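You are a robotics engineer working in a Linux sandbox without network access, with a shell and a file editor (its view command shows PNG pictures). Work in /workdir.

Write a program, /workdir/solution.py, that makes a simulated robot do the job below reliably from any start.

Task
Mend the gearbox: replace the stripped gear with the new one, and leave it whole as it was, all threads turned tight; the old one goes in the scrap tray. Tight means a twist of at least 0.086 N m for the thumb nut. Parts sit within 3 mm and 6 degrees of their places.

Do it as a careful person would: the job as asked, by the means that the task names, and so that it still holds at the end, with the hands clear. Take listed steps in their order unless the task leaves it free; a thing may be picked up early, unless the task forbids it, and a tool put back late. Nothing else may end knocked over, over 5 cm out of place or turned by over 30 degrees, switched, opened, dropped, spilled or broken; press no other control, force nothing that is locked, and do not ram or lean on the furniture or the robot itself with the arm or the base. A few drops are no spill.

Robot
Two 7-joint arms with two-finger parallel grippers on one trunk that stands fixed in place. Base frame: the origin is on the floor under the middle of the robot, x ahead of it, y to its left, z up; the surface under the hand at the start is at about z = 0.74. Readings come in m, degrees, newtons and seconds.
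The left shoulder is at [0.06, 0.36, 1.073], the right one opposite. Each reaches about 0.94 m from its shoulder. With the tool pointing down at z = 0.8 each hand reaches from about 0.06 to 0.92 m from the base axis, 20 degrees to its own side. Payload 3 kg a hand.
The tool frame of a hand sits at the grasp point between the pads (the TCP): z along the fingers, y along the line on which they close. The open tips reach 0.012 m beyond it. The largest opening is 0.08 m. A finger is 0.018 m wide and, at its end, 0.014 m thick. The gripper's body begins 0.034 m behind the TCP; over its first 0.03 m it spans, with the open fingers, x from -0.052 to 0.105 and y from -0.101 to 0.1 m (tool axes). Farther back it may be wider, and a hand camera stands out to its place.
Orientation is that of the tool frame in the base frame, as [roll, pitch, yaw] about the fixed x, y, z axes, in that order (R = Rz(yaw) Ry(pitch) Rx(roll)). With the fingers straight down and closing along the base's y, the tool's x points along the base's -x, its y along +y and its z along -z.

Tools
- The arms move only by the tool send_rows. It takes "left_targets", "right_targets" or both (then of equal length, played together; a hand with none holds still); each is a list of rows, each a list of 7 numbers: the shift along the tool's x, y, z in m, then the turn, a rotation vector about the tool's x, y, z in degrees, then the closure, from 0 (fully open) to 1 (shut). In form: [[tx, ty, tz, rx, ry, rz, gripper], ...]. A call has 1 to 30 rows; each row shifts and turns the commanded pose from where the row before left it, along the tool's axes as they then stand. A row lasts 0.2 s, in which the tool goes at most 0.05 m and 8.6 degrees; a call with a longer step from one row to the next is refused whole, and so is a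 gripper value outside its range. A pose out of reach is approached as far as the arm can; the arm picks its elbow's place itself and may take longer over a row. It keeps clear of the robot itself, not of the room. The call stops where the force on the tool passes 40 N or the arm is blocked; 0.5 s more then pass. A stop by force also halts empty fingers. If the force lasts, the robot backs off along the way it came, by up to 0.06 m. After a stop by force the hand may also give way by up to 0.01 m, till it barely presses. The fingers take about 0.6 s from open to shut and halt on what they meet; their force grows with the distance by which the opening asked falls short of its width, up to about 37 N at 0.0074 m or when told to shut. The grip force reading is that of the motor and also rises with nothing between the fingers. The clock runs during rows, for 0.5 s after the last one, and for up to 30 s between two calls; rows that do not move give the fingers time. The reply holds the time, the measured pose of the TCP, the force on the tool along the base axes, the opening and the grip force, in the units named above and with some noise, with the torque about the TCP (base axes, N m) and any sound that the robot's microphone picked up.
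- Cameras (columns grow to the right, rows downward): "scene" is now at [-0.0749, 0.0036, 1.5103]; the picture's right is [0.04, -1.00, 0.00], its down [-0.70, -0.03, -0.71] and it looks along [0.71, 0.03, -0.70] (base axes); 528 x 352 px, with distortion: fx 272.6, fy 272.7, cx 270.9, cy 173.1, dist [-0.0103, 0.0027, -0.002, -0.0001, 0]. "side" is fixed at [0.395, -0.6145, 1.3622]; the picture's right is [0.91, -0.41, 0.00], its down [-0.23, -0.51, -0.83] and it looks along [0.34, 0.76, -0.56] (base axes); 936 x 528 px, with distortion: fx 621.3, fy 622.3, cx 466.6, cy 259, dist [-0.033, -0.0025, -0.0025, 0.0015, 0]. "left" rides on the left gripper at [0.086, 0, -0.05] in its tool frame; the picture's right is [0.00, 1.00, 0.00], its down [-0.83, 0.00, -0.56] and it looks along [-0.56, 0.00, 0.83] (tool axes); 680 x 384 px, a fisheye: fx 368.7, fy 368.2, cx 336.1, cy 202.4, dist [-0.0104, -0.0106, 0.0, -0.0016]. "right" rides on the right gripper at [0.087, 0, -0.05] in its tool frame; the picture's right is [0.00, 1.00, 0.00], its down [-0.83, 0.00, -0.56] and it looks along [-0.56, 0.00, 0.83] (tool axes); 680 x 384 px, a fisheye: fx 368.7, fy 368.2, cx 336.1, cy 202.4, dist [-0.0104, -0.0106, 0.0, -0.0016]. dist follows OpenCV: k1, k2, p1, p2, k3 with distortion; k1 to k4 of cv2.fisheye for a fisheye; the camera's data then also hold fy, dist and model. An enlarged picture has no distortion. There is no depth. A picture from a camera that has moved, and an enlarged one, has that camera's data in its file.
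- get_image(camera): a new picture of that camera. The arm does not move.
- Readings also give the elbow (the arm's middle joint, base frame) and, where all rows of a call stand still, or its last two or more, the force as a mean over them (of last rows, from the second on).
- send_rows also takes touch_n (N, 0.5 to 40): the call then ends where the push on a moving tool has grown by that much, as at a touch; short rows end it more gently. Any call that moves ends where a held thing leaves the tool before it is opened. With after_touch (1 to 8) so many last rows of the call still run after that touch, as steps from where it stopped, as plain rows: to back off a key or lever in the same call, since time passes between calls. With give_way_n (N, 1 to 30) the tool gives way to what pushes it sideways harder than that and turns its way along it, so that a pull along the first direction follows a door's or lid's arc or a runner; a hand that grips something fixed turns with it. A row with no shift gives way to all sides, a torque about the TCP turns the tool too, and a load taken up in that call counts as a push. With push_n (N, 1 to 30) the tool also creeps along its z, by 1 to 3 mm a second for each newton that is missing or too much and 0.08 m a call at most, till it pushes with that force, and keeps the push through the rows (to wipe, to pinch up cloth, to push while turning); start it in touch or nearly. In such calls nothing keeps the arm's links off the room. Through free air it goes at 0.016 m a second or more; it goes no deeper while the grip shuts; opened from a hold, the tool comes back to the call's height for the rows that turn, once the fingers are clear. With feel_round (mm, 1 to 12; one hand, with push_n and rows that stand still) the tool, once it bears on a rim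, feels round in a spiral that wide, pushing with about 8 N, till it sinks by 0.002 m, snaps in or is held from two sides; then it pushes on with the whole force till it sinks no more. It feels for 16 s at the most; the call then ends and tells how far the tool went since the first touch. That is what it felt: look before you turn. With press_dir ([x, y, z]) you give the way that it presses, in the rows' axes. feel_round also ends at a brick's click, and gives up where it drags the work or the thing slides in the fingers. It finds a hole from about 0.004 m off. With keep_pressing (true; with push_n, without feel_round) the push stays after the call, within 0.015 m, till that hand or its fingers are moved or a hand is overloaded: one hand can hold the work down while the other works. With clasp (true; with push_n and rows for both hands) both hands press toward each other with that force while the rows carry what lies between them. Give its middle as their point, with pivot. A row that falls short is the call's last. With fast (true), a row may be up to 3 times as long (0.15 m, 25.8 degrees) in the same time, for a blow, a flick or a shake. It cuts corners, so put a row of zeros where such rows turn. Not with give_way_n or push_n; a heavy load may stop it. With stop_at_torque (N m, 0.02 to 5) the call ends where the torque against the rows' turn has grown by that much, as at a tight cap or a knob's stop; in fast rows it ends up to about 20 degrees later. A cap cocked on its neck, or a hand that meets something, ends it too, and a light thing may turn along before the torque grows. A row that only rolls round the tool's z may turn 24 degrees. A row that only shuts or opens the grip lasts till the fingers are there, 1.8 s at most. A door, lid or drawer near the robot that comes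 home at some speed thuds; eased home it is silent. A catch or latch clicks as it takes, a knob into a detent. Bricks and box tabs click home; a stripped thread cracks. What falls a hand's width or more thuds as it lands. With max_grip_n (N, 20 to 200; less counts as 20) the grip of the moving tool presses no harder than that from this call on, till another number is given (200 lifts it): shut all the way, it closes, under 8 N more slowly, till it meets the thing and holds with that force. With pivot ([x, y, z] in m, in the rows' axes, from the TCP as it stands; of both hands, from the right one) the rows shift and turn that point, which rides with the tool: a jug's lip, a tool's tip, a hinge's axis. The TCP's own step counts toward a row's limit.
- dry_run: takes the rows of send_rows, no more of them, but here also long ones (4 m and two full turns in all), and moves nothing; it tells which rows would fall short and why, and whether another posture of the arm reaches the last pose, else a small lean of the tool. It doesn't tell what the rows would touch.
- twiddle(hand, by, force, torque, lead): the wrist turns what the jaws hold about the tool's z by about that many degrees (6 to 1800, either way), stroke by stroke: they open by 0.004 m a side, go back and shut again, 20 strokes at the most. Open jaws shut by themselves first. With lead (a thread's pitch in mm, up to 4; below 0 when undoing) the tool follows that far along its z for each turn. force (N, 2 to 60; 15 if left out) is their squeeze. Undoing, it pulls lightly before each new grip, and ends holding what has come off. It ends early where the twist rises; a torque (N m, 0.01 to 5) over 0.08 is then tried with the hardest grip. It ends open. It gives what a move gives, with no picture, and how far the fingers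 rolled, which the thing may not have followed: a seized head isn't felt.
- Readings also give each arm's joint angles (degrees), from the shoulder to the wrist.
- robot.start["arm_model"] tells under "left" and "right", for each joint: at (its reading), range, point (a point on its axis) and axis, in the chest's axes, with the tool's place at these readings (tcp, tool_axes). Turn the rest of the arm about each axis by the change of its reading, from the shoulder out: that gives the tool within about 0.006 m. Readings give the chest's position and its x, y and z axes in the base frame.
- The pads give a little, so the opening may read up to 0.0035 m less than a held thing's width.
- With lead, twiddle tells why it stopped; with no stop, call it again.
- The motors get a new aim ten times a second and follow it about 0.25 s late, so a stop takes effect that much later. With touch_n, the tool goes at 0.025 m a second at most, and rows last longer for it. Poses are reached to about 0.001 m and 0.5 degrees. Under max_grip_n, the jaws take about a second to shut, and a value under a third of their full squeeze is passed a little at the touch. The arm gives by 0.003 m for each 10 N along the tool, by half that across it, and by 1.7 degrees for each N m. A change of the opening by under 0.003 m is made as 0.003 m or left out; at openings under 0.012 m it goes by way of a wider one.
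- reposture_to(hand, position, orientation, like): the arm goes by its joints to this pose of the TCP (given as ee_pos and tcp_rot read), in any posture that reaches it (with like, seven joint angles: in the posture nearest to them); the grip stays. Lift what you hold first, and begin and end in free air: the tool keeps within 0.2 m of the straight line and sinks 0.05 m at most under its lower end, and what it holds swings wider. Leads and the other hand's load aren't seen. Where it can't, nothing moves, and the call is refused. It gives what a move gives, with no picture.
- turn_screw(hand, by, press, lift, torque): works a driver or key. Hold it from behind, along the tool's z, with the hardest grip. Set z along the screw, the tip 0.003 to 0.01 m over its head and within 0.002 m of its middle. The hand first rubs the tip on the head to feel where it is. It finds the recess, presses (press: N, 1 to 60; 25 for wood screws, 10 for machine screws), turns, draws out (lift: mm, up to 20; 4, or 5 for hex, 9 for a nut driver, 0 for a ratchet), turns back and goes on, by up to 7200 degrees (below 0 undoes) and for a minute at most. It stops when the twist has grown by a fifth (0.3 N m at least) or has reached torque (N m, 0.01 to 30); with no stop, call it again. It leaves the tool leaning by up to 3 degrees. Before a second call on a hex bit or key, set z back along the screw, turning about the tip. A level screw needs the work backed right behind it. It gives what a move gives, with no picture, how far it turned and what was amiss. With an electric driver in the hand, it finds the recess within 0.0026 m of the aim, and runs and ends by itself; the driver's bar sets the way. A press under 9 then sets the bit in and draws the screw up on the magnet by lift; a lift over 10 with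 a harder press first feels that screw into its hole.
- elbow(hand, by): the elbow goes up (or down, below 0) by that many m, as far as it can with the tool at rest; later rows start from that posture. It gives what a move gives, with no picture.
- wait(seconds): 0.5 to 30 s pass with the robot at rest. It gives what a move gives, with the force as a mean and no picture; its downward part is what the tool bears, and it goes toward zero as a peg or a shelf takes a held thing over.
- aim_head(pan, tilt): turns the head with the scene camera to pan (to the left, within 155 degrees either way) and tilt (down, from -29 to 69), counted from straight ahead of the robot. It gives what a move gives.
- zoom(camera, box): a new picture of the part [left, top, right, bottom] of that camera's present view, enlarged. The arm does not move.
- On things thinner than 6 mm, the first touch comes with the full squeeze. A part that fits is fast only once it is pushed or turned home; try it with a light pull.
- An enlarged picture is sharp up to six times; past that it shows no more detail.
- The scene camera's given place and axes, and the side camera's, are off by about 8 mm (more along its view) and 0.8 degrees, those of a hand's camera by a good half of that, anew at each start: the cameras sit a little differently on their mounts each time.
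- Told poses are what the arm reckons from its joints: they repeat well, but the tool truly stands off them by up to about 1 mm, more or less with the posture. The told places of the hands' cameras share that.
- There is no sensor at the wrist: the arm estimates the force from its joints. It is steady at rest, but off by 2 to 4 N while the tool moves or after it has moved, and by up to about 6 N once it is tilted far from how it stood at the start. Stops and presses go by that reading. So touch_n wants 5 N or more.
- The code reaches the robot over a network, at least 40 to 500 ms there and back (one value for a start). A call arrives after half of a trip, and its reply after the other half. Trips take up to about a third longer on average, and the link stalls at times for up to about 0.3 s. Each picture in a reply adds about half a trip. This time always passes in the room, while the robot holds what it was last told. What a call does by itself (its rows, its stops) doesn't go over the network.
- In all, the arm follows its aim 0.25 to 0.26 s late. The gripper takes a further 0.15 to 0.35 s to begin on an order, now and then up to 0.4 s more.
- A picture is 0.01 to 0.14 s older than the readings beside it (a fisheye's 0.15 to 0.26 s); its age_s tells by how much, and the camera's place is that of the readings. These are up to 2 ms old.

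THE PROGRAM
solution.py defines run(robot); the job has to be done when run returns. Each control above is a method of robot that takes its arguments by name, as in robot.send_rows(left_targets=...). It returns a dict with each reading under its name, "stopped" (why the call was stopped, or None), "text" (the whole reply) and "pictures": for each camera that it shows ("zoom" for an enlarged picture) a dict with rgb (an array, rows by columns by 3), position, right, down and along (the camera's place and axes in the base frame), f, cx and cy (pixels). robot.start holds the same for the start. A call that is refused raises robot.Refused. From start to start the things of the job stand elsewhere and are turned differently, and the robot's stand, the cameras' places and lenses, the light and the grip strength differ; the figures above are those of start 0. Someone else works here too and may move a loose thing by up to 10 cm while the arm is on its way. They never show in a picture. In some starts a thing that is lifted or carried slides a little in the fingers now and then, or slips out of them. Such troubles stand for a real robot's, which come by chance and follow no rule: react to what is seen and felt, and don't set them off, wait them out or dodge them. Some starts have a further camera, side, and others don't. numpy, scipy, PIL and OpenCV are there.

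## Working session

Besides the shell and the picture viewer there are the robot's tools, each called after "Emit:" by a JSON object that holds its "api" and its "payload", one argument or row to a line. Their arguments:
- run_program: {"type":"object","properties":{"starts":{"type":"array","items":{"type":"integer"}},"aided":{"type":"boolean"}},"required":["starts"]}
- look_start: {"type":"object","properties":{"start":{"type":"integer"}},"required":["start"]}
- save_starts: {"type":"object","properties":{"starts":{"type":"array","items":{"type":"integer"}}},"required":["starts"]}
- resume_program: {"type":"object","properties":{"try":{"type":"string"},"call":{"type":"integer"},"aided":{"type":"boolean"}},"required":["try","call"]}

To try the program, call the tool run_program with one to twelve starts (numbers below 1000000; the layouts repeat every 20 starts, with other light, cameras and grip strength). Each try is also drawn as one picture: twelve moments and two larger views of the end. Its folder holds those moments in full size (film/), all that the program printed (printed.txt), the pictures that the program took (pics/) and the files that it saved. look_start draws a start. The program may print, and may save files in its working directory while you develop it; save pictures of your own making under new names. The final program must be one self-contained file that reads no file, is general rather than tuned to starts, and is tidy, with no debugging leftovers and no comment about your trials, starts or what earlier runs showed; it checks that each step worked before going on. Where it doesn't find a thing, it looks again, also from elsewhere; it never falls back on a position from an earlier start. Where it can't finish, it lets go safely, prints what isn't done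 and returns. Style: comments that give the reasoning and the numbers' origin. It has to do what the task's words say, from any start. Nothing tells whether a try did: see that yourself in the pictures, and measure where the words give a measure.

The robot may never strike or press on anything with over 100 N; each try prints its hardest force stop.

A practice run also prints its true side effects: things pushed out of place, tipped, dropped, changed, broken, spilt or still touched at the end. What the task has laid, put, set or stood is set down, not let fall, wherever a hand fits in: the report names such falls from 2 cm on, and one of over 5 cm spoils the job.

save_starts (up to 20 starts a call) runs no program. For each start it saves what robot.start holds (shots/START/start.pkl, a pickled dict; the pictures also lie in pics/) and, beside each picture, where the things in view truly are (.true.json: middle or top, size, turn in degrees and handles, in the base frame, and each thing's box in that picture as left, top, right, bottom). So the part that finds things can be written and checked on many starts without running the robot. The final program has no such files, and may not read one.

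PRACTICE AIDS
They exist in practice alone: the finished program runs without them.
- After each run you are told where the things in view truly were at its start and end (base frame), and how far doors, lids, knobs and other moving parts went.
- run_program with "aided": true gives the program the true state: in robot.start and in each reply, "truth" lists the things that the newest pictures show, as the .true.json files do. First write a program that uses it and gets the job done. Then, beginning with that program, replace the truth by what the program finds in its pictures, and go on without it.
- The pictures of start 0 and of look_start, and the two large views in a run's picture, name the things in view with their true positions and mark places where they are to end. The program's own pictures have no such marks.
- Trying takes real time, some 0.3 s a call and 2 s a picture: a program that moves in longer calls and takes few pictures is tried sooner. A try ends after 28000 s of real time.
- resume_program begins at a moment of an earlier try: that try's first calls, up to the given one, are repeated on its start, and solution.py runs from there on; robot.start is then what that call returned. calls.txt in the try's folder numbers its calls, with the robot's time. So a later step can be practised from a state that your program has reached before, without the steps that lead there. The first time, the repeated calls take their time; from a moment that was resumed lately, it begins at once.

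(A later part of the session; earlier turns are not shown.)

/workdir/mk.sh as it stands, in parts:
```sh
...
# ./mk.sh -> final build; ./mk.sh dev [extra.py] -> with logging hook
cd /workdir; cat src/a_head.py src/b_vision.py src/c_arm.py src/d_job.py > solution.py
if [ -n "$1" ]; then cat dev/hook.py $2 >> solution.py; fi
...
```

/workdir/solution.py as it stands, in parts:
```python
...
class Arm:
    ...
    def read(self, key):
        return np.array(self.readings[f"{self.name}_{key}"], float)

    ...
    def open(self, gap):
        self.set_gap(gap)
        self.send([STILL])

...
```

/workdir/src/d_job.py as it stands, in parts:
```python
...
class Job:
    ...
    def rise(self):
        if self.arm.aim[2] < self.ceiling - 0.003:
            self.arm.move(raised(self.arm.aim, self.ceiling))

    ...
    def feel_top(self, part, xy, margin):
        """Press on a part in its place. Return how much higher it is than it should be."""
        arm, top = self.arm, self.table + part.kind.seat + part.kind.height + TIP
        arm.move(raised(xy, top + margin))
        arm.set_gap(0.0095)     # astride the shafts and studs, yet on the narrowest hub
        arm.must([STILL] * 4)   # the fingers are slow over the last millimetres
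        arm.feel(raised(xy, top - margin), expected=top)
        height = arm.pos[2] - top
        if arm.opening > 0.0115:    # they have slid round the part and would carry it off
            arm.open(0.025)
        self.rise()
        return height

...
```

```bash
cd /workdir && cp solution.py /tmp/final_v5.py && cp -r src src_v5 && grep -n "wait" runs/040_start322/calls.txt; grep -h "passed its limit" runs/0[23]*_start*/log.txt | sed 's/[][,]//g; s/J .*STOP/ /; s/the force on the tool passed its limit at//; s/(the readings.*//' | cut -c1-190 | tail -30; grep -c "passed its limit" runs/0[23]*_start*/log.txt | grep -v ":0" | tr '\n' ' '
```

```text
188:188 443.6 s wait
  #401 send r 7  t 864.1 0.6147 -0.5549 0.7581 179.9 -41.5 -160.2 F 6.8 -1.1 -4.9 op 0.0118   stopped in row 2 (right hand):  44 N 
EVENT setback in free_hand the right arm was stopped: stopped in row 2 (right hand):  44 N 
  #403 send r 7  t 867.6 0.6147 -0.5549 0.7581 179.9 -41.4 -160.0 F 7.5 -1.1 -3.7 op 0.0118   stopped in row 2 (right hand):  44 N 
EVENT setback in free_hand the right arm was stopped: stopped in row 2 (right hand):  44 N 
  #405 send r 7  t 871.1 0.6146 -0.5549 0.7581 179.9 -41.4 -159.9 F 8.2 -1.4 -4.4 op 0.0118   stopped in row 2 (right hand):  44 N 
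EVENT setback in free_hand the right arm was stopped: stopped in row 2 (right hand):  44 N 
  #407 send r 7  t 874.6 0.6143 -0.555 0.7585 180.0 -41.1 -159.7 F 7.6 -2.2 -7.7 op 0.0118   stopped in row 2 (right hand):  51 N 
EVENT setback in free_hand the right arm was stopped: stopped in row 2 (right hand):  51 N 
  #409 send r 7  t 878.1 0.6142 -0.5552 0.7594 179.9 -41.0 -159.5 F 8.8 -2.1 -7.8 op 0.0118   stopped in row 2 (right hand):  52 N 
EVENT setback in free_hand the right arm was stopped: stopped in row 2 (right hand):  52 N 
  #410 send r 7  t 879.0 0.6142 -0.5552 0.7595 179.9 -40.9 -159.4 F 6.2 -1.5 -4.6 op 0.0118   stopped in row 2 (right hand):  41 N 
EVENT setback in free_hand the right arm was stopped: stopped in row 2 (right hand):  41 N 
  #411 send r 7  t 880.0 0.6142 -0.5552 0.7595 179.9 -40.9 -159.2 F 6.7 -1.5 -4.5 op 0.0118   stopped in row 2 (right hand):  44 N 
EVENT setback in free_hand the right arm was stopped: stopped in row 2 (right hand):  44 N 
  #120 send r 2  t 235.4 0.583 0.0083 0.8643 -179.9 -19.5 -54.8 F 1.2 -1.7 0.0 op 0.0262   stopped in row 2 (right hand):  51 N 
EVENT setback in take_off the right arm was stopped: stopped in row 2 (right hand):  51 N 
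  #25 send l 11 {'touch_n': 6} t 46.8 0.5919 0.0531 0.8583 -180.0 0.0 89.8 F 0.7 -0.7 -0.7 op 0.0101   stopped in row 7 (left hand):  40 N 
  #231 send l 16 {'push_n': 6 'press_dir': -0.6695102759032405 0.0002756622979645817 0.7428027426378545} t 526.0 0.6831 -0.0448 0.8003 -179.5 -41.2 -13.0 F 0.5 0.7 -0.3 op 0.0   stopped in r
  #250 send l 16 {'push_n': 6 'press_dir': -0.6690486503710932 -0.00035032371146838896 0.7432185282337327} t 562.0 0.6829 -0.0436 0.802 -179.9 -42.1 -12.4 F 1.0 0.4 2.3 op 0.0   stopped in r
  #269 send l 16 {'push_n': 6 'press_dir': -0.6690662151880455 -0.0005339196208144412 0.7432026067121816} t 598.7 0.6832 -0.0441 0.8016 -179.9 -41.9 -12.6 F 1.2 1.7 0.3 op 0.0   stopped in r
  #290 send l 17 {'push_n': 6 'press_dir': -0.6690403727595567 -0.0010928333521814152 0.7432252588098834} t 636.4 0.6815 -0.0446 0.8002 179.9 -41.2 -12.3 F 1.5 1.8 0.0 op 0.0   stopped in ro
  #326 send l 20 {'touch_n': 12} t 708.5 0.6829 -0.0429 0.8016 -179.5 -41.9 -12.8 F 2.5 1.8 0.0 op 0.0   stopped in row 5 (left hand):  40 N 
  #352 send l 16 {'push_n': 6 'press_dir': -0.6692959762889941 0.0003300453123454759 0.7429958190955409} t 755.4 0.6825 -0.042 0.8008 -179.3 -41.5 -13.2 F 1.3 2.2 -0.4 op 0.0   stopped in ro
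  #371 send l 16 {'push_n': 6 'press_dir': -0.6691630757307874 -0.0002559033563283666 0.7431155445770086} t 791.1 0.6821 -0.0427 0.8006 -179.9 -41.3 -12.4 F 2.1 1.4 -0.9 op 0.0   stopped in 
  #390 send l 16 {'push_n': 6 'press_dir': -0.6690655680049411 -0.00029583421004553975 0.7432033222425382} t 827.3 0.6825 -0.0405 0.8012 -179.8 -41.6 -12.3 F 1.1 1.0 -0.1 op 0.0   stopped in
  #127 send l 11 {'touch_n': 6} t 386.2 0.4238 0.1979 0.7547 180.0 19.0 65.4 F 0.8 -0.7 0.5 op 0.018   stopped in row 11 (left hand):  40 N 
  #359 send r 3 {'push_n': 8 'feel_round': 4} t 890.8 0.6421 -0.044 0.8378 -180.0 -0.1 -89.0 F -0.4 1.1 2.6 op 0.0557   stopped in row 3 (right hand):  40 N 
  #407 send l 6 {'touch_n': 6} t 991.7 0.5919 0.107 0.8707 -179.9 -0.3 -24.9 F 1.3 1.7 2.5 op 0.0088   stopped in row 5 (left hand):  40 N 
  #39 send l 11 {'touch_n': 6} t 63.7 0.5928 0.0533 0.8581 179.9 -0.2 90.2 F -1.2 -1.6 0.1 op 0.0095   stopped in row 7 (left hand):  40 N 
  #238 send l 7 {'touch_n': 6} t 537.4 0.5916 0.0323 0.8443 180.0 0.2 90.6 F 0.6 0.3 2.4 op 0.0086   stopped in row 5 (left hand):  40 N 
runs/020_start41/log.txt:2 runs/020_start45/log.txt:3 runs/020_start57/log.txt:1 runs/024_start63/log.txt:1 runs/024_start64/log.txt:2 runs/024_start77/log.txt:22 runs/026_start82/log.txt:2 runs/026_start85/log.txt:9 runs/027_start105/log.txt:1 runs/027_start92/log.txt:1 runs/027_start94/log.txt:1 runs/033_start1094/log.txt:2 
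```

View /workdir/runs/040_start322/film.png

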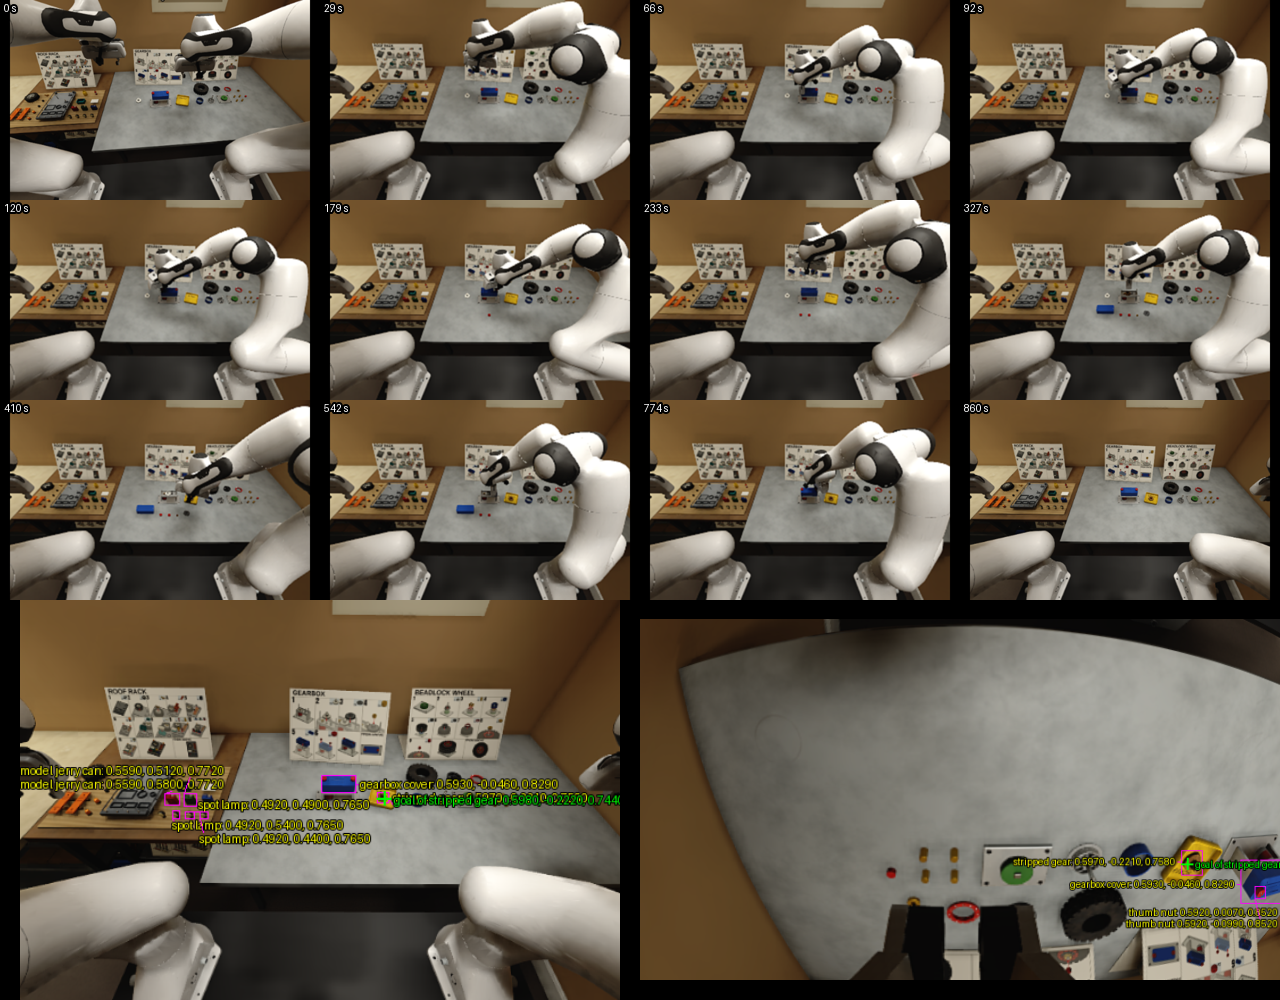

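```bash
cd /workdir && sed -n 165,200p runs/040_start322/calls.txt | tr '\n' ';' && cat > dev/peek.py <<'EOF'
def run(robot):
    s = robot.start
    print("\n".join(l for l in s.get("text", "").split("\n") if not l.startswith(("chest", "head", "left_ft", "right_ft")))[:1500])
    for t in s.get("truth", []):
        if "spacer" in t["name"] or "gear" in t["name"]:
            print(t["name"], t.get("centre"), t.get("tilt"))
EOF
cp dev/peek.py solution.py
```

```text
165 388.4 s send_rows;166 389.4 s send_rows;167 391.9 s send_rows;168 396.8 s send_rows;169 402.3 s reposture_to;170 406.9 s send_rows;171 407.7 s send_rows;172 407.8 s zoom;173 410.4 s send_rows;174 410.4 s zoom;175 413.9 s send_rows;176 419.5 s send_rows;177 422.7 s send_rows;178 424.1 s send_rows;179 425.3 s send_rows;180 427.1 s send_rows;181 429.5 s send_rows;182 434.0 s send_rows;183 435.2 s send_rows;184 436.2 s send_rows;185 437.8 s send_rows;186 440.0 s send_rows;187 441.0 s send_rows;188 443.6 s wait;189 444.6 s send_rows;190 445.6 s send_rows;191 448.3 s send_rows;192 449.1 s send_rows;193 449.2 s zoom;194 451.9 s send_rows;195 452.0 s zoom;196 485.2 s send_rows;197 487.1 s send_rows;198 490.2 s send_rows;199 491.4 s send_rows;200 492.7 s send_rows;
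```

Emit:
{"api": "resume_program", "payload": {
  "try": "040_start322",
  "call": 186,
  "aided": true
}}

```text
start 322: the program ran to its end; ended at 440 s after 0 calls; force stops 0; side effects: gb output is still touched; picture: runs/041_start322/film.png
truly, at the start (base frame, m): new gear middle [0.628, 0.126, 0.754], turned 131.0 degrees; gearbox cover middle [0.592, -0.046, 0.829], turned -90.0 degrees; thumb nut middle [0.592, 0.007, 0.852], turned -90.0 degrees; thumb nut middle [0.592, -0.099, 0.852], turned -90.0 degrees; scrap tray top [0.598, -0.222, 0.744], turned 74.0 degrees; scrap tray middle [0.598, -0.222, 0.751], turned -106.0 degrees; inner ring middle [0.58, -0.356, 0.753], turned -90.0 degrees; model jerry can middle [0.559, 0.444, 0.772], turned -90.0 degrees; rear rim half middle [0.58, -0.449, 0.773], turned -90.0 degrees; spot lamp middle [0.492, 0.44, 0.765], turned -90.0 degrees; crawler tyre middle [0.71, -0.401, 0.76], turned -90.0 degrees
truly, at the end (base frame, m): new gear middle [0.592, -0.037, 0.819], turned 120.0 degrees; output gear middle [0.592, -0.067, 0.823], turned -89.0 degrees; brass spacer middle [0.44, -0.102, 0.745], turned -90.0 degrees; gearbox cover middle [0.482, 0.125, 0.757], turned -90.0 degrees; thumb nut middle [0.44, -0.046, 0.746], turned 46.0 degrees; thumb nut middle [0.442, 0.014, 0.746], turned 43.0 degrees; stripped gear middle [0.597, -0.221, 0.758], turned -90.0 degrees; scrap tray top [0.598, -0.222, 0.744], turned 74.0 degrees; scrap tray middle [0.598, -0.222, 0.751], turned -106.0 degrees; inner ring middle [0.58, -0.356, 0.753], turned -90.0 degrees; gearbox leaflet middle [0.907, -0.052, 0.873], turned -94.0 degrees; crawler tyre middle [0.71, -0.401, 0.76], turned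 -90.0 degrees; spot lamp middle [0.492, 0.54, 0.765], turned -90.0 degrees; rear rim half middle [0.58, -0.449, 0.773], turned -90.0 degrees; spot lamp middle [0.492, 0.49, 0.765], turned -90.0 degrees; model jerry can middle [0.559, 0.58, 0.772], turned -90.0 degrees
time_s: 440.0
left_ee_pos: [0.3015, 0.6484, 1.0806]
left_tcp_rot: [-179.7, 0.2, -179.9]
left_contact_force: [-1.0, -0.5, -1.5]
left_opening: 0.08
left_grasp_force: 0.2
left_joint angles: [-16.4, -36.0, -30.4, 146.9, -18.6, 66.4, -34.0]
left_elbow: [-0.0751, 0.3642, 1.3698]
right_ee_pos: [0.5915, -0.0675, 0.8442]
right_tcp_rot: [-179.9, 0.0, -89.8]
right_contact_force: [-1.3, -0.8, 0.4]
right_opening: 0.009
right_grasp_force: 0.0
right_joint angles: [43.0, 29.5, -14.3, 114.8, 11.7, 36.9, -69.1]
right_elbow: [0.2389, -0.221, 1.309]
right joints allow a turn about the tool's z of: [210.0, -180.0]
stopped in row 8 (right hand): the force on the tool changed by as much as was asked; the commanded pose now lies on the row's line, as far along as the tool got
new gear [0.592, -0.037, 0.819] 0
gearbox cover [0.482, 0.125, 0.757] 0
gearbox leaflet [0.907, -0.052, 0.873] 0
```

Emit:
{"api": "resume_program", "payload": {
  "try": "040_start322",
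  "call": 187,
  "aided": true
}}

```text
start 322: the program ran to its end; ended at 441 s after 0 calls; force stops 1, the hardest at 40 N; side effects: none; picture: runs/042_start322/film.png
truly, at the start (base frame, m): new gear middle [0.628, 0.126, 0.754], turned 131.0 degrees; gearbox cover middle [0.592, -0.046, 0.829], turned -90.0 degrees; thumb nut middle [0.592, 0.007, 0.852], turned -90.0 degrees; thumb nut middle [0.592, -0.099, 0.852], turned -90.0 degrees; scrap tray top [0.598, -0.222, 0.744], turned 74.0 degrees; scrap tray middle [0.598, -0.222, 0.751], turned -106.0 degrees; inner ring middle [0.58, -0.356, 0.753], turned -90.0 degrees; model jerry can middle [0.559, 0.444, 0.772], turned -90.0 degrees; rear rim half middle [0.58, -0.449, 0.773], turned -90.0 degrees; spot lamp middle [0.492, 0.44, 0.765], turned -90.0 degrees; crawler tyre middle [0.71, -0.401, 0.76], turned -90.0 degrees
truly, at the end (base frame, m): new gear middle [0.592, -0.037, 0.819], turned 120.0 degrees; output gear middle [0.592, -0.067, 0.823], turned -89.0 degrees; brass spacer middle [0.44, -0.102, 0.745], turned -90.0 degrees; gearbox cover middle [0.482, 0.125, 0.757], turned -90.0 degrees; thumb nut middle [0.44, -0.046, 0.746], turned 46.0 degrees; thumb nut middle [0.442, 0.014, 0.746], turned 43.0 degrees; stripped gear middle [0.597, -0.221, 0.758], turned -90.0 degrees; scrap tray top [0.598, -0.222, 0.744], turned 74.0 degrees; scrap tray middle [0.598, -0.222, 0.751], turned -106.0 degrees; inner ring middle [0.58, -0.356, 0.753], turned -90.0 degrees; gearbox leaflet middle [0.907, -0.052, 0.873], turned -94.0 degrees; crawler tyre middle [0.71, -0.401, 0.76], turned -90.0 degrees; spot lamp middle [0.492, 0.54, 0.765], turned -90.0 degrees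; rear rim half middle [0.58, -0.449, 0.773], turned -90.0 degrees; spot lamp middle [0.492, 0.49, 0.765], turned -90.0 degrees; model jerry can middle [0.559, 0.58, 0.772], turned -90.0 degrees
time_s: 441.0
left_ee_pos: [0.3017, 0.6484, 1.0805]
left_tcp_rot: [-179.7, 0.1, -179.9]
left_contact_force: [-0.4, -1.0, -1.5]
left_opening: 0.08
left_grasp_force: 0.2
left_joint angles: [-16.4, -36.0, -30.4, 146.9, -18.6, 66.4, -34.0]
left_elbow: [-0.0751, 0.3642, 1.3698]
right_ee_pos: [0.5905, -0.0673, 0.854]
right_tcp_rot: [-179.8, 0.0, -89.7]
right_contact_force: [-0.4, 0.6, -0.3]
right_opening: 0.009
right_grasp_force: 0.0
right_joint angles: [43.2, 28.2, -14.6, 115.1, 11.1, 37.8, -68.7]
right_elbow: [0.2339, -0.225, 1.314]
right joints allow a turn about the tool's z of: [210.0, -180.0]
stops so far: 1, the hardest at 40 N
stopped in row 2 (right hand): the force on the tool passed its limit at 40 N (the readings are from after the stop); the commanded pose is now the measured one
new gear [0.592, -0.037, 0.819] 0
output gear [0.592, -0.067, 0.823] 0
brass spacer [0.44, -0.102, 0.745] 0
gearbox cover [0.482, 0.125, 0.757] 0
stripped gear [0.597, -0.221, 0.758] 0
gearbox leaflet [0.907, -0.052, 0.873] 0
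```

```bash
cd /workdir && python - <<'EOF'
def sub(f,a,b):
    s=open(f).read(); assert s.count(a)==1,(f,a,s.count(a)); open(f,'w').write(s.replace(a,b))
sub('src/d_job.py','''        if arm.opening > 0.0115:    # they have slid round the part and would carry it off
            arm.open(0.025)
        self.rise()
''','''        arm.open(0.025)         # so that they neither brush the shaft nor carry the part off
        self.rise()
''')
EOF
./mk.sh dev && python dev/smoke.py | tail -2 && ./mk.sh && md5sum solution.py
```

```text
The gearbox is mended.
415 log lines
5dade9de13ed9f6965d722c3f34cb367  solution.py
```

Emit:
{"api": "run_program", "payload": {
  "starts": [324,325,326,327,328,329,330,331,332,333,334,335]
}}

```text
start 324: the program ran to its end; ended at 928 s after 326 calls; force stops 0; side effects: none; picture: runs/043_start324/film.png
truly, at the start (base frame, m): new gear middle [0.689, 0.104, 0.754], turned -144.0 degrees; gearbox cover middle [0.592, 0.054, 0.829], turned -90.0 degrees; thumb nut middle [0.592, 0.107, 0.852], turned -90.0 degrees; thumb nut middle [0.592, 0.001, 0.852], turned -90.0 degrees; scrap tray top [0.622, -0.145, 0.744], turned -27.0 degrees; inner ring middle [0.58, -0.256, 0.753], turned -90.0 degrees; crawler tyre middle [0.71, -0.301, 0.76], turned -90.0 degrees; rear rim half middle [0.58, -0.349, 0.773], turned -90.0 degrees; scrap tray middle [0.622, -0.145, 0.751], turned 153.0 degrees; model jerry can middle [0.559, 0.544, 0.772], turned -90.0 degrees; spot lamp middle [0.492, 0.54, 0.765], turned -90.0 degrees; front rim half middle [0.71, -0.441, 0.75], turned -90.0 degrees; cooler lid middle [0.637, 0.565, 0.755], turned -90.0 degrees; spot lamp middle [0.492, 0.59, 0.765], turned -90.0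 degrees; gearbox leaflet middle [0.878, 0.013, 0.873], turned -103.0 degrees; model jerry can middle [0.559, 0.612, 0.772], turned -90.0 degrees
truly, at the end (base frame, m): new gear middle [0.592, 0.063, 0.819], turned -107.0 degrees; gearbox cover middle [0.592, 0.054, 0.829], turned -90.0 degrees; thumb nut middle [0.592, 0.107, 0.852], turned -43.0 degrees; thumb nut middle [0.592, 0.001, 0.852], turned -22.0 degrees; stripped gear middle [0.622, -0.147, 0.758], turned -90.0 degrees; scrap tray top [0.622, -0.145, 0.744], turned -27.0 degrees; spot lamp middle [0.492, 0.64, 0.765], turned -90.0 degrees; spot lamp middle [0.492, 0.59, 0.765], turned -90.0 degrees; spot lamp middle [0.492, 0.54, 0.765], turned -90.0 degrees; model jerry can middle [0.559, 0.68, 0.772], turned -90.0 degrees; model jerry can middle [0.559, 0.612, 0.772], turned -90.0 degrees; model jerry can middle [0.559, 0.544, 0.772], turned -90.0 degrees
The gearbox is mended.

start 325: the program ran to its end; ended at 1179 s after 417 calls; force stops 0; side effects: none; picture: runs/043_start325/film.png
truly, at the start (base frame, m): new gear middle [0.666, 0.059, 0.754], turned 112.0 degrees; gearbox cover middle [0.592, 0.054, 0.829], turned -90.0 degrees; thumb nut middle [0.592, 0.107, 0.852], turned -90.0 degrees; thumb nut middle [0.592, 0.001, 0.852], turned -90.0 degrees; scrap tray top [0.621, -0.103, 0.744], turned 19.0 degrees; gearbox leaflet middle [0.821, 0.143, 0.873], turned -93.0 degrees; inner ring middle [0.58, -0.256, 0.753], turned -90.0 degrees; rear rim half middle [0.58, -0.349, 0.773], turned -90.0 degrees; model jerry can middle [0.559, 0.544, 0.772], turned -90.0 degrees; scrap tray middle [0.621, -0.103, 0.751], turned -161.0 degrees; spot lamp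 middle [0.492, 0.54, 0.765], turned -90.0 degrees; crawler tyre middle [0.71, -0.301, 0.76], turned -90.0 degrees; cooler lid middle [0.637, 0.565, 0.755], turned -90.0 degrees
truly, at the end (base frame, m): new gear middle [0.592, 0.063, 0.819], turned 2.0 degrees; gearbox cover middle [0.593, 0.055, 0.829], turned -90.0 degrees; thumb nut middle [0.592, 0.107, 0.852], turned -123.0 degrees; thumb nut middle [0.592, 0.001, 0.852], turned -34.0 degrees; stripped gear middle [0.622, -0.105, 0.758], turned -90.0 degrees; scrap tray top [0.621, -0.103, 0.744], turned 19.0 degrees; spot lamp middle [0.492, 0.64, 0.765], turned -90.0 degrees; spot lamp middle [0.492, 0.59, 0.765], turned -90.0 degrees; spot lamp middle [0.492, 0.54, 0.765], turned -90.0 degrees; model jerry can middle [0.559, 0.68, 0.772], turned -90.0 degrees; model jerry can middle [0.559, 0.612, 0.772], turned -90.0 degrees; model jerry can middle [0.559, 0.544, 0.772], turned -90.0 degrees
Setback: the spacer has slipped out of the fingers.
Setback: the fingers did not get the thumb nut free.
The gearbox is mended.

start 326: the program ran to its end; ended at 1023 s after 416 calls; force stops 0; side effects: none; picture: runs/043_start326/film.png
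truly, at the start (base frame, m): new gear middle [0.672, 0.094, 0.754], turned 15.0 degrees; gearbox cover middle [0.592, 0.004, 0.829], turned -90.0 degrees; thumb nut middle [0.592, 0.057, 0.852], turned -90.0 degrees; thumb nut middle [0.592, -0.049, 0.852], turned -90.0 degrees; scrap tray top [0.646, -0.195, 0.744], turned 64.0 degrees; inner ring middle [0.58, -0.306, 0.753], turned -90.0 degrees; rear rim half middle [0.58, -0.399, 0.773], turned -90.0 degrees; scrap tray middle [0.646, -0.195, 0.751], turned -116.0 degrees; crawler tyre middle [0.71, -0.351, 0.76], turned -90.0 degrees; model jerry can middle [0.559, 0.494, 0.772], turned -90.0 degrees; spot lamp middle [0.492, 0.49, 0.765], turned -90.0 degrees; spot lamp middle [0.492, 0.54, 0.765], turned -90.0 degrees; cooler lid middle [0.637, 0.515, 0.755], turned -90.0 degrees; model jerry can middle [0.559, 0.562, 0.772], turned -90.0 degrees; front rim half middle [0.71, -0.491, 0.75], turned -90.0 degrees; model fire extinguisher middle [0.719, 0.525, 0.772], turned -90.0 degrees
truly, at the end (base frame, m): new gear middle [0.592, 0.013, 0.819], turned 24.0 degrees; gearbox cover middle [0.592, 0.004, 0.829], turned -90.0 degrees; thumb nut middle [0.592, 0.057, 0.852], turned 44.0 degrees; thumb nut middle [0.592, -0.049, 0.852], turned -5.0 degrees; stripped gear middle [0.645, -0.193, 0.758], turned -90.0 degrees; scrap tray top [0.646, -0.195, 0.744], turned 64.0 degrees; spot lamp middle [0.492, 0.59, 0.765], turned -90.0 degrees; spot lamp middle [0.492, 0.54, 0.765], turned -90.0 degrees; spot lamp middle [0.492, 0.49, 0.765], turned -90.0 degrees; model jerry can middle [0.559, 0.63, 0.772], turned -90.0 degrees; model jerry can middle [0.559, 0.562, 0.772], turned -90.0 degrees; model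 jerry can middle [0.559, 0.494, 0.772], turned -90.0 degrees
Setback: the fingers did not get the output gear free.
Setback: the fingers missed the thumb nut.
The gearbox is mended.

start 327: the program ran to its end; ended at 860 s after 325 calls; force stops 0; side effects: none; picture: runs/043_start327/film.png
truly, at the start (base frame, m): new gear middle [0.395, 0.009, 0.754], turned -170.0 degrees; gearbox cover middle [0.592, -0.046, 0.829], turned -90.0 degrees; thumb nut middle [0.592, 0.007, 0.852], turned -90.0 degrees; thumb nut middle [0.592, -0.099, 0.852], turned -90.0 degrees; scrap tray top [0.635, -0.208, 0.744], turned -88.0 degrees; model jerry can middle [0.559, 0.444, 0.772], turned -90.0 degrees; inner ring middle [0.58, -0.356, 0.753], turned -90.0 degrees; scrap tray middle [0.635, -0.208, 0.751], turned 92.0 degrees; spot lamp middle [0.492, 0.44, 0.765], turned -90.0 degrees; cooler lid middle [0.637, 0.465, 0.755], turned -90.0 degrees; spot lamp middle [0.492, 0.49, 0.765], turned -90.0 degrees; model fire extinguisher middle [0.719, 0.475, 0.772], turned -90.0 degrees; model jerry can middle [0.559, 0.512, 0.772], turned -90.0 degrees; rear rim half middle [0.58, -0.449, 0.773], turned -90.0 degrees
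truly, at the end (base frame, m): new gear middle [0.592, -0.037, 0.819], turned 173.0 degrees; gearbox cover middle [0.592, -0.045, 0.829], turned -90.0 degrees; thumb nut middle [0.592, 0.007, 0.852], turned 6.0 degrees; thumb nut middle [0.592, -0.099, 0.852], turned 19.0 degrees; stripped gear middle [0.635, -0.207, 0.758], turned -90.0 degrees; scrap tray top [0.635, -0.208, 0.744], turned -88.0 degrees; spot lamp middle [0.492, 0.54, 0.765], turned -90.0 degrees; spot lamp middle [0.492, 0.49, 0.765], turned -90.0 degrees; model jerry can middle [0.559, 0.58, 0.772], turned -90.0 degrees; spot lamp middle [0.492, 0.44, 0.765], turned -90.0 degrees; model jerry can middle [0.559, 0.512, 0.772], turned -90.0 degrees
Setback: the fingers did not get the output gear free.
The gearbox is mended.

start 328: the program ran to its end; ended at 965 s after 339 calls; force stops 0; side effects: none; picture: runs/043_start328/film.png
truly, at the start (base frame, m): new gear middle [0.492, -0.124, 0.754], turned -140.0 degrees; gearbox cover middle [0.592, -0.096, 0.829], turned -90.0 degrees; thumb nut middle [0.592, -0.043, 0.852], turned -90.0 degrees; thumb nut middle [0.592, -0.149, 0.852], turned -90.0 degrees; scrap tray top [0.524, -0.27, 0.744], turned 90.0 degrees; inner ring middle [0.58, -0.406, 0.753], turned -90.0 degrees; scrap tray middle [0.524, -0.27, 0.751], turned -90.0 degrees; rear rim half middle [0.58, -0.499, 0.773], turned -90.0 degrees; model jerry can middle [0.559, 0.394, 0.772], turned -90.0 degrees; spot lamp middle [0.492, 0.39, 0.765], turned -90.0 degrees; crawler tyre middle [0.71, -0.451, 0.76], turned -90.0 degrees
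truly, at the end (base frame, m): new gear middle [0.592, -0.087, 0.819], turned -93.0 degrees; gearbox cover middle [0.592, -0.096, 0.829], turned -90.0 degrees; thumb nut middle [0.592, -0.043, 0.852], turned -32.0 degrees; thumb nut middle [0.592, -0.149, 0.852], turned -3.0 degrees; stripped gear middle [0.524, -0.268, 0.758], turned -90.0 degrees; scrap tray top [0.524, -0.27, 0.744], turned 90.0 degrees; spot lamp middle [0.492, 0.49, 0.765], turned -90.0 degrees; model jerry can middle [0.559, 0.53, 0.772], turned -90.0 degrees; spot lamp middle [0.492, 0.44, 0.765], turned -90.0 degrees; model jerry can middle [0.559, 0.462, 0.772], turned -90.0 degrees; spot lamp middle [0.492, 0.39, 0.765], turned -90.0 degrees
Setback: the fingers did not get the thumb nut free.
The gearbox is mended.

start 329: the program ran to its end; ended at 832 s after 323 calls; force stops 0; side effects: none; picture: runs/043_start329/film.png
truly, at the start (base frame, m): new gear middle [0.587, 0.106, 0.754], turned 62.0 degrees; gearbox cover middle [0.742, 0.104, 0.829], turned -90.0 degrees; thumb nut middle [0.742, 0.157, 0.852], turned -90.0 degrees; thumb nut middle [0.742, 0.051, 0.852], turned -90.0 degrees; scrap tray top [0.688, -0.076, 0.744], turned 99.0 degrees; scrap tray middle [0.688, -0.076, 0.751], turned -81.0 degrees; inner ring middle [0.73, -0.206, 0.753], turned -90.0 degrees; rear rim half middle [0.73, -0.299, 0.773], turned -90.0 degrees; crawler tyre middle [0.86, -0.251, 0.76], turned -90.0 degrees; spot lamp middle [0.642, 0.59, 0.765], turned -90.0 degrees
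truly, at the end (base frame, m): new gear middle [0.742, 0.113, 0.819], turned 58.0 degrees; gearbox cover middle [0.742, 0.104, 0.829], turned -90.0 degrees; thumb nut middle [0.742, 0.157, 0.852], turned -45.0 degrees; thumb nut middle [0.742, 0.051, 0.852], turned -34.0 degrees; stripped gear middle [0.686, -0.078, 0.758], turned -90.0 degrees; scrap tray top [0.688, -0.076, 0.744], turned 99.0 degrees
Setback: the fingers did not get the cover free.
The gearbox is mended.

start 330: the program ran to its end; ended at 906 s after 313 calls; force stops 0; side effects: none; picture: runs/043_start330/film.png
truly, at the start (base frame, m): new gear middle [0.49, 0.147, 0.754], turned -74.0 degrees; gearbox cover middle [0.692, 0.054, 0.829], turned -90.0 degrees; thumb nut middle [0.692, 0.107, 0.852], turned -90.0 degrees; thumb nut middle [0.692, 0.001, 0.852], turned -90.0 degrees; scrap tray top [0.581, -0.057, 0.744], turned 114.0 degrees; inner ring middle [0.68, -0.256, 0.753], turned -90.0 degrees; rear rim half middle [0.68, -0.349, 0.773], turned -90.0 degrees; crawler tyre middle [0.81, -0.301, 0.76], turned -90.0 degrees; scrap tray middle [0.581, -0.057, 0.751], turned -66.0 degrees; spot lamp middle [0.592, 0.54, 0.765], turned -90.0 degrees; model jerry can middle [0.659, 0.544, 0.772], turned -90.0 degrees; spot lamp middle [0.592, 0.59, 0.765], turned -90.0 degrees; front rim half middle [0.81, -0.441, 0.75], turned -90.0 degrees
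truly, at the end (base frame, m): new gear middle [0.692, 0.063, 0.819], turned -77.0 degrees; gearbox cover middle [0.693, 0.054, 0.829], turned -90.0 degrees; thumb nut middle [0.692, 0.107, 0.852], turned -36.0 degrees; thumb nut middle [0.692, 0.001, 0.852], turned -37.0 degrees; stripped gear middle [0.581, -0.058, 0.758], turned -90.0 degrees; scrap tray top [0.581, -0.057, 0.744], turned 114.0 degrees; spot lamp middle [0.592, 0.64, 0.765], turned -90.0 degrees; spot lamp middle [0.592, 0.59, 0.765], turned -90.0 degrees; spot lamp middle [0.592, 0.54, 0.765], turned -90.0 degrees
The gearbox is mended.

start 331: the program ran to its end; ended at 964 s after 342 calls; force stops 0; side effects: none; picture: runs/043_start331/film.png
truly, at the start (base frame, m): new gear middle [0.67, -0.038, 0.754], turned -20.0 degrees; gearbox cover middle [0.692, 0.104, 0.829], turned -90.0 degrees; thumb nut middle [0.692, 0.157, 0.852], turned -90.0 degrees; thumb nut middle [0.692, 0.051, 0.852], turned -90.0 degrees; scrap tray top [0.653, 0.292, 0.744], turned -46.0 degrees; inner ring middle [0.68, -0.206, 0.753], turned -90.0 degrees; scrap tray middle [0.653, 0.292, 0.751], turned 134.0 degrees; rear rim half middle [0.68, -0.299, 0.773], turned -90.0 degrees
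truly, at the end (base frame, m): new gear middle [0.692, 0.113, 0.819], turned -31.0 degrees; gearbox cover middle [0.693, 0.105, 0.829], turned -90.0 degrees; thumb nut middle [0.692, 0.157, 0.852], turned -116.0 degrees; thumb nut middle [0.692, 0.051, 0.852], turned -24.0 degrees; stripped gear middle [0.654, 0.29, 0.758], turned -90.0 degrees; scrap tray top [0.653, 0.292, 0.744], turned -46.0 degrees; spot lamp middle [0.592, 0.64, 0.765], turned -90.0 degrees; spot lamp middle [0.592, 0.69, 0.765], turned -90.0 degrees; spot lamp middle [0.592, 0.59, 0.765], turned -90.0 degrees
Setback: the thumb nut has slipped out of the fingers.
The gearbox is mended.

start 332: the program ran to its end; ended at 804 s after 301 calls; force stops 0; side effects: none; picture: runs/043_start332/film.png
truly, at the start (base frame, m): new gear middle [0.466, -0.108, 0.754], turned 53.0 degrees; gearbox cover middle [0.642, -0.046, 0.829], turned -90.0 degrees; thumb nut middle [0.642, 0.007, 0.852], turned -90.0 degrees; thumb nut middle [0.642, -0.099, 0.852], turned -90.0 degrees; scrap tray top [0.698, -0.22, 0.744], turned 110.0 degrees; inner ring middle [0.63, -0.356, 0.753], turned -90.0 degrees; rear rim half middle [0.63, -0.449, 0.773], turned -90.0 degrees; scrap tray middle [0.698, -0.22, 0.751], turned -70.0 degrees; crawler tyre middle [0.76, -0.401, 0.76], turned -90.0 degrees; model jerry can middle [0.609, 0.444, 0.772], turned -90.0 degrees
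truly, at the end (base frame, m): new gear middle [0.642, -0.037, 0.819], turned 52.0 degrees; gearbox cover middle [0.643, -0.046, 0.829], turned -90.0 degrees; thumb nut middle [0.642, 0.007, 0.852], turned 0.0 degrees; thumb nut middle [0.642, -0.099, 0.852], turned 4.0 degrees; stripped gear middle [0.698, -0.219, 0.758], turned -90.0 degrees; scrap tray top [0.698, -0.22, 0.744], turned 110.0 degrees; spot lamp middle [0.542, 0.54, 0.765], turned -90.0 degrees; spot lamp middle [0.542, 0.49, 0.765], turned -90.0 degrees; model jerry can middle [0.609, 0.58, 0.772], turned -90.0 degrees; spot lamp middle [0.542, 0.44, 0.765], turned -90.0 degrees
The gearbox is mended.

start 333: the program ran to its end; ended at 898 s after 347 calls; force stops 0; side effects: none; picture: runs/043_start333/film.png
truly, at the start (base frame, m): new gear middle [0.743, -0.018, 0.754], turned 64.0 degrees; gearbox cover middle [0.642, 0.004, 0.829], turned -90.0 degrees; thumb nut middle [0.642, 0.057, 0.852], turned -90.0 degrees; thumb nut middle [0.642, -0.049, 0.852], turned -90.0 degrees; scrap tray top [0.514, -0.091, 0.744], turned 91.0 degrees; inner ring middle [0.63, -0.306, 0.753], turned -90.0 degrees; crawler tyre middle [0.76, -0.351, 0.76], turned -90.0 degrees; rear rim half middle [0.63, -0.399, 0.773], turned -90.0 degrees; scrap tray middle [0.514, -0.091, 0.751], turned -89.0 degrees; gearbox leaflet middle [0.92, 0.052, 0.873], turned -81.0 degrees; model jerry can middle [0.609, 0.494, 0.772], turned -90.0 degrees
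truly, at the end (base frame, m): new gear middle [0.642, 0.013, 0.819], turned 0.0 degrees; gearbox cover middle [0.643, 0.003, 0.829], turned -90.0 degrees; thumb nut middle [0.642, 0.057, 0.852], turned 13.0 degrees; thumb nut middle [0.642, -0.049, 0.852], turned 16.0 degrees; stripped gear middle [0.514, -0.09, 0.758], turned -90.0 degrees; scrap tray top [0.514, -0.091, 0.744], turned 91.0 degrees; spot lamp middle [0.542, 0.59, 0.765], turned -90.0 degrees; spot lamp middle [0.542, 0.54, 0.765], turned -90.0 degrees; spot lamp middle [0.542, 0.49, 0.765], turned -90.0 degrees; model jerry can middle [0.609, 0.63, 0.772], turned -90.0 degrees; model jerry can middle [0.609, 0.562, 0.772], turned -90.0 degrees
Setback: the output gear has slipped out of the fingers.
Setback: the fingers did not get the new gear free.
The gearbox is mended.

start 334: the program ran to its end; ended at 773 s after 309 calls; force stops 0; side effects: none; picture: runs/043_start334/film.png
truly, at the start (base frame, m): new gear middle [0.515, 0.241, 0.754], turned 101.0 degrees; gearbox cover middle [0.592, 0.054, 0.829], turned -90.0 degrees; thumb nut middle [0.592, 0.107, 0.852], turned -90.0 degrees; thumb nut middle [0.592, 0.001, 0.852], turned -90.0 degrees; scrap tray top [0.571, -0.108, 0.744], turned -132.0 degrees; scrap tray middle [0.571, -0.108, 0.751], turned 48.0 degrees; crawler tyre middle [0.71, -0.301, 0.76], turned -90.0 degrees; inner ring middle [0.58, -0.256, 0.753], turned -90.0 degrees; spot lamp middle [0.492, 0.54, 0.765], turned -90.0 degrees; gearbox leaflet middle [0.849, 0.137, 0.873], turned -71.0 degrees; model jerry can middle [0.559, 0.544, 0.772], turned -90.0 degrees; rear rim half middle [0.58, -0.349, 0.773], turned -90.0 degrees
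truly, at the end (base frame, m): new gear middle [0.592, 0.063, 0.819], turned 87.0 degrees; gearbox cover middle [0.593, 0.054, 0.829], turned -90.0 degrees; thumb nut middle [0.592, 0.107, 0.852], turned -40.0 degrees; thumb nut middle [0.592, 0.001, 0.852], turned 24.0 degrees; stripped gear middle [0.572, -0.11, 0.758], turned -90.0 degrees; scrap tray top [0.571, -0.108, 0.744], turned -132.0 degrees; spot lamp middle [0.492, 0.64, 0.765], turned -90.0 degrees; spot lamp middle [0.492, 0.59, 0.765], turned -90.0 degrees; spot lamp middle [0.492, 0.54, 0.765], turned -90.0 degrees; model jerry can middle [0.559, 0.68, 0.772], turned -90.0 degrees; model jerry can middle [0.559, 0.612, 0.772], turned -90.0 degrees; model jerry can middle [0.559, 0.544, 0.772], turned -90.0 degrees
The gearbox is mended.

start 335: the program ran to its end; ended at 879 s after 338 calls; force stops 0; side effects: none; picture: runs/043_start335/film.png
truly, at the start (base frame, m): new gear middle [0.609, 0.263, 0.754], turned 108.0 degrees; gearbox cover middle [0.642, 0.054, 0.829], turned -90.0 degrees; thumb nut middle [0.642, 0.107, 0.852], turned -90.0 degrees; thumb nut middle [0.642, 0.001, 0.852], turned -90.0 degrees; scrap tray top [0.671, -0.135, 0.744], turned 106.0 degrees; scrap tray middle [0.671, -0.135, 0.751], turned -74.0 degrees; inner ring middle [0.63, -0.256, 0.753], turned -90.0 degrees; rear rim half middle [0.63, -0.349, 0.773], turned -90.0 degrees; crawler tyre middle [0.76, -0.301, 0.76], turned -90.0 degrees; model jerry can middle [0.609, 0.544, 0.772], turned -90.0 degrees; spot lamp middle [0.542, 0.54, 0.765], turned -90.0 degrees; gearbox leaflet middle [0.892, -0.001, 0.873], turned -83.0 degrees; cooler lid middle [0.687, 0.565, 0.755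], turned -90.0 degrees
truly, at the end (base frame, m): new gear middle [0.642, 0.063, 0.819], turned 89.0 degrees; gearbox cover middle [0.643, 0.055, 0.829], turned -90.0 degrees; thumb nut middle [0.642, 0.107, 0.852], turned -35.0 degrees; thumb nut middle [0.642, 0.001, 0.852], turned 11.0 degrees; stripped gear middle [0.672, -0.133, 0.758], turned -90.0 degrees; scrap tray top [0.671, -0.135, 0.744], turned 106.0 degrees; spot lamp middle [0.542, 0.64, 0.765], turned -90.0 degrees; spot lamp middle [0.542, 0.59, 0.765], turned -90.0 degrees; spot lamp middle [0.542, 0.54, 0.765], turned -90.0 degrees; model jerry can middle [0.609, 0.68, 0.772], turned -90.0 degrees; model jerry can middle [0.609, 0.612, 0.772], turned -90.0 degrees; model jerry can middle [0.609, 0.544, 0.772], turned -90.0 degrees
The gearbox is mended.
```

```bash
cd /workdir && cp solution.py /tmp/final_v6.py && for s in 325 331 326; do echo == $s; grep -n "twiddle\|wait\|reposture" runs/043_start$s/calls.txt | cut -d: -f2 | tr '\n' ';'; tail -1 runs/043_start$s/calls.txt; done; grep -h -A1 "twid" runs/039_start63/log.txt | grep twid | sed 's/[][,]//g' | cut -c1-420 | head -4
```

```text
== 325
11 28.0 s reposture_to;228 608.9 s wait;327 849.0 s wait;368 1002.1 s twiddle;370 1015.8 s twiddle;403 1142.3 s twiddle;405 1156.3 s twiddle;417 1179.2 s send_rows
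== 331
11 27.8 s reposture_to;244 626.9 s wait;291 789.4 s twiddle;293 802.6 s twiddle;327 926.7 s twiddle;329 940.3 s twiddle;342 963.7 s reposture_to;342 963.7 s reposture_to
== 326
194 426.6 s wait;285 633.7 s wait;365 851.2 s twiddle;367 864.7 s twiddle;401 988.7 s twiddle;403 1002.0 s twiddle;416 1023.0 s reposture_to;416 1023.0 s reposture_to
  #259 twid l 0 {'by': 360 'force': 15 'lead': 0.8 'torque': 0.16} t 737.8 0.5921 0.0572 0.8601 180.0 0.0 -31.2 F -1.2 0.2 -0.4 op 0.0292 J -3 33 34 112 -27 42 -164 STOP the twist at the wrist rose to the torque asked for fingers rolled: 148.0 / strokes: 3 / stopped: the twist at the wrist rose to the torque asked for
  #261 twid l 0 {'by': 360 'force': 15 'lead': 0.8 'torque': 0.16} t 751.5 0.5924 0.057 0.8613 180.0 0.0 -34.0 F -2.0 0.0 1.6 op 0.0292 J -4 33 35 112 -28 43 -166 STOP the twist at the wrist rose to the torque asked for fingers rolled: 2.0 / strokes: 2 / stopped: the twist at the wrist rose to the torque asked for
  #293 twid l 0 {'by': 360 'force': 15 'lead': 0.8 'torque': 0.16} t 879.8 0.592 -0.0487 0.861 180.0 0.1 120.5 F -0.5 -1.3 -0.5 op 0.0292 J 25 37 14 99 -12 46 -15 STOP the twist at the wrist rose to the torque asked for fingers rolled: 213.0 / strokes: 4 / stopped: the twist at the wrist rose to the torque asked for
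  #295 twid l 0 {'by': 360 'force': 15 'lead': 0.8 'torque': 0.16} t 893.3 0.5924 -0.0493 0.861 180.0 0.1 118.3 F -2.1 1.0 -0.8 op 0.0292 J 25 37 15 98 -12 46 -17 STOP the twist at the wrist rose to the torque asked for fingers rolled: 1.0 / strokes: 2 / stopped: the twist at the wrist rose to the torque asked for
```

View /workdir/runs/043_start326/film.png

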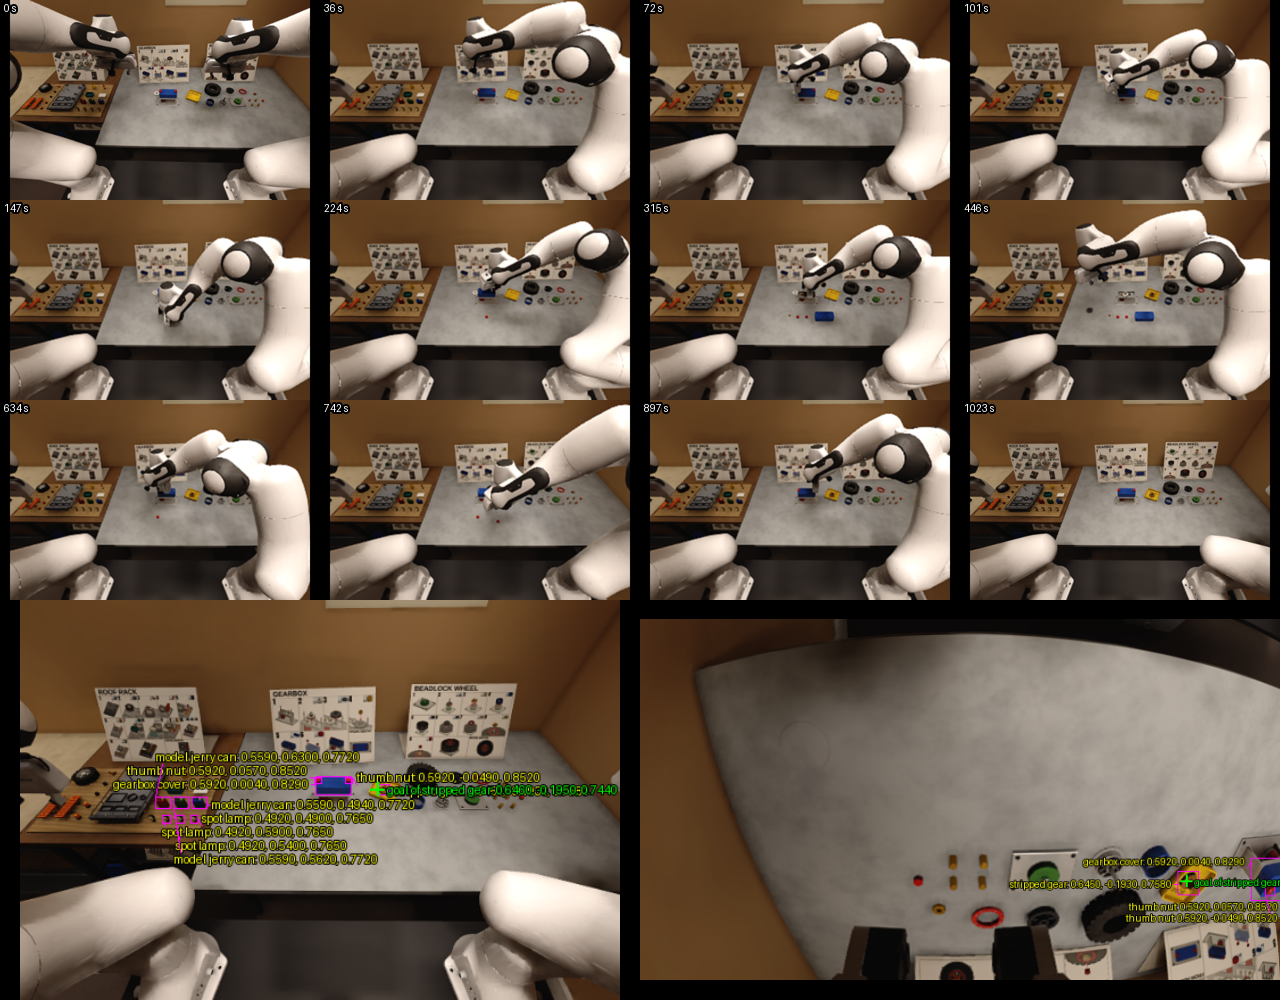

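```bash
cd /workdir && sed -n 270,312p runs/043_start326/calls.txt | sed 's/ send_rows//' | tr '\n' ';' && cat > dev/peek.py <<'EOF'
def run(robot):
    s = robot.start
    print("\n".join(l for l in s.get("text", "").split("\n") if not l.startswith(("chest", "head", "left_ft", "right_ft", "left_elb", "right_elb")))[:1500])
    r = robot.get_image(camera="scene")
    for t in r.get("truth", []):
        if "nut" in t["name"]:
            print(t["name"], t.get("centre"), t.get("tilt"))
EOF
cp dev/peek.py solution.py
```

```text
270 585.6 s zoom;271 589.1 s;272 595.1 s;273 598.4 s;274 600.0 s;275 601.2 s;276 603.0 s;277 605.2 s;278 607.5 s;279 608.8 s;280 619.1 s;281 621.1 s;282 622.8 s;283 623.6 s;284 631.1 s;285 633.7 s wait;286 635.9 s;287 636.9 s;288 639.5 s;289 640.3 s;290 640.5 s zoom;291 643.0 s;292 643.0 s zoom;293 646.9 s;294 647.7 s;295 647.8 s zoom;296 650.3 s;297 650.4 s zoom;298 653.2 s;299 654.0 s;300 654.1 s zoom;301 656.6 s;302 656.7 s zoom;303 659.6 s;304 660.5 s;305 660.6 s zoom;306 663.1 s;307 663.2 s zoom;308 664.9 s;309 665.7 s;310 665.8 s zoom;311 668.3 s;312 668.4 s zoom;
```

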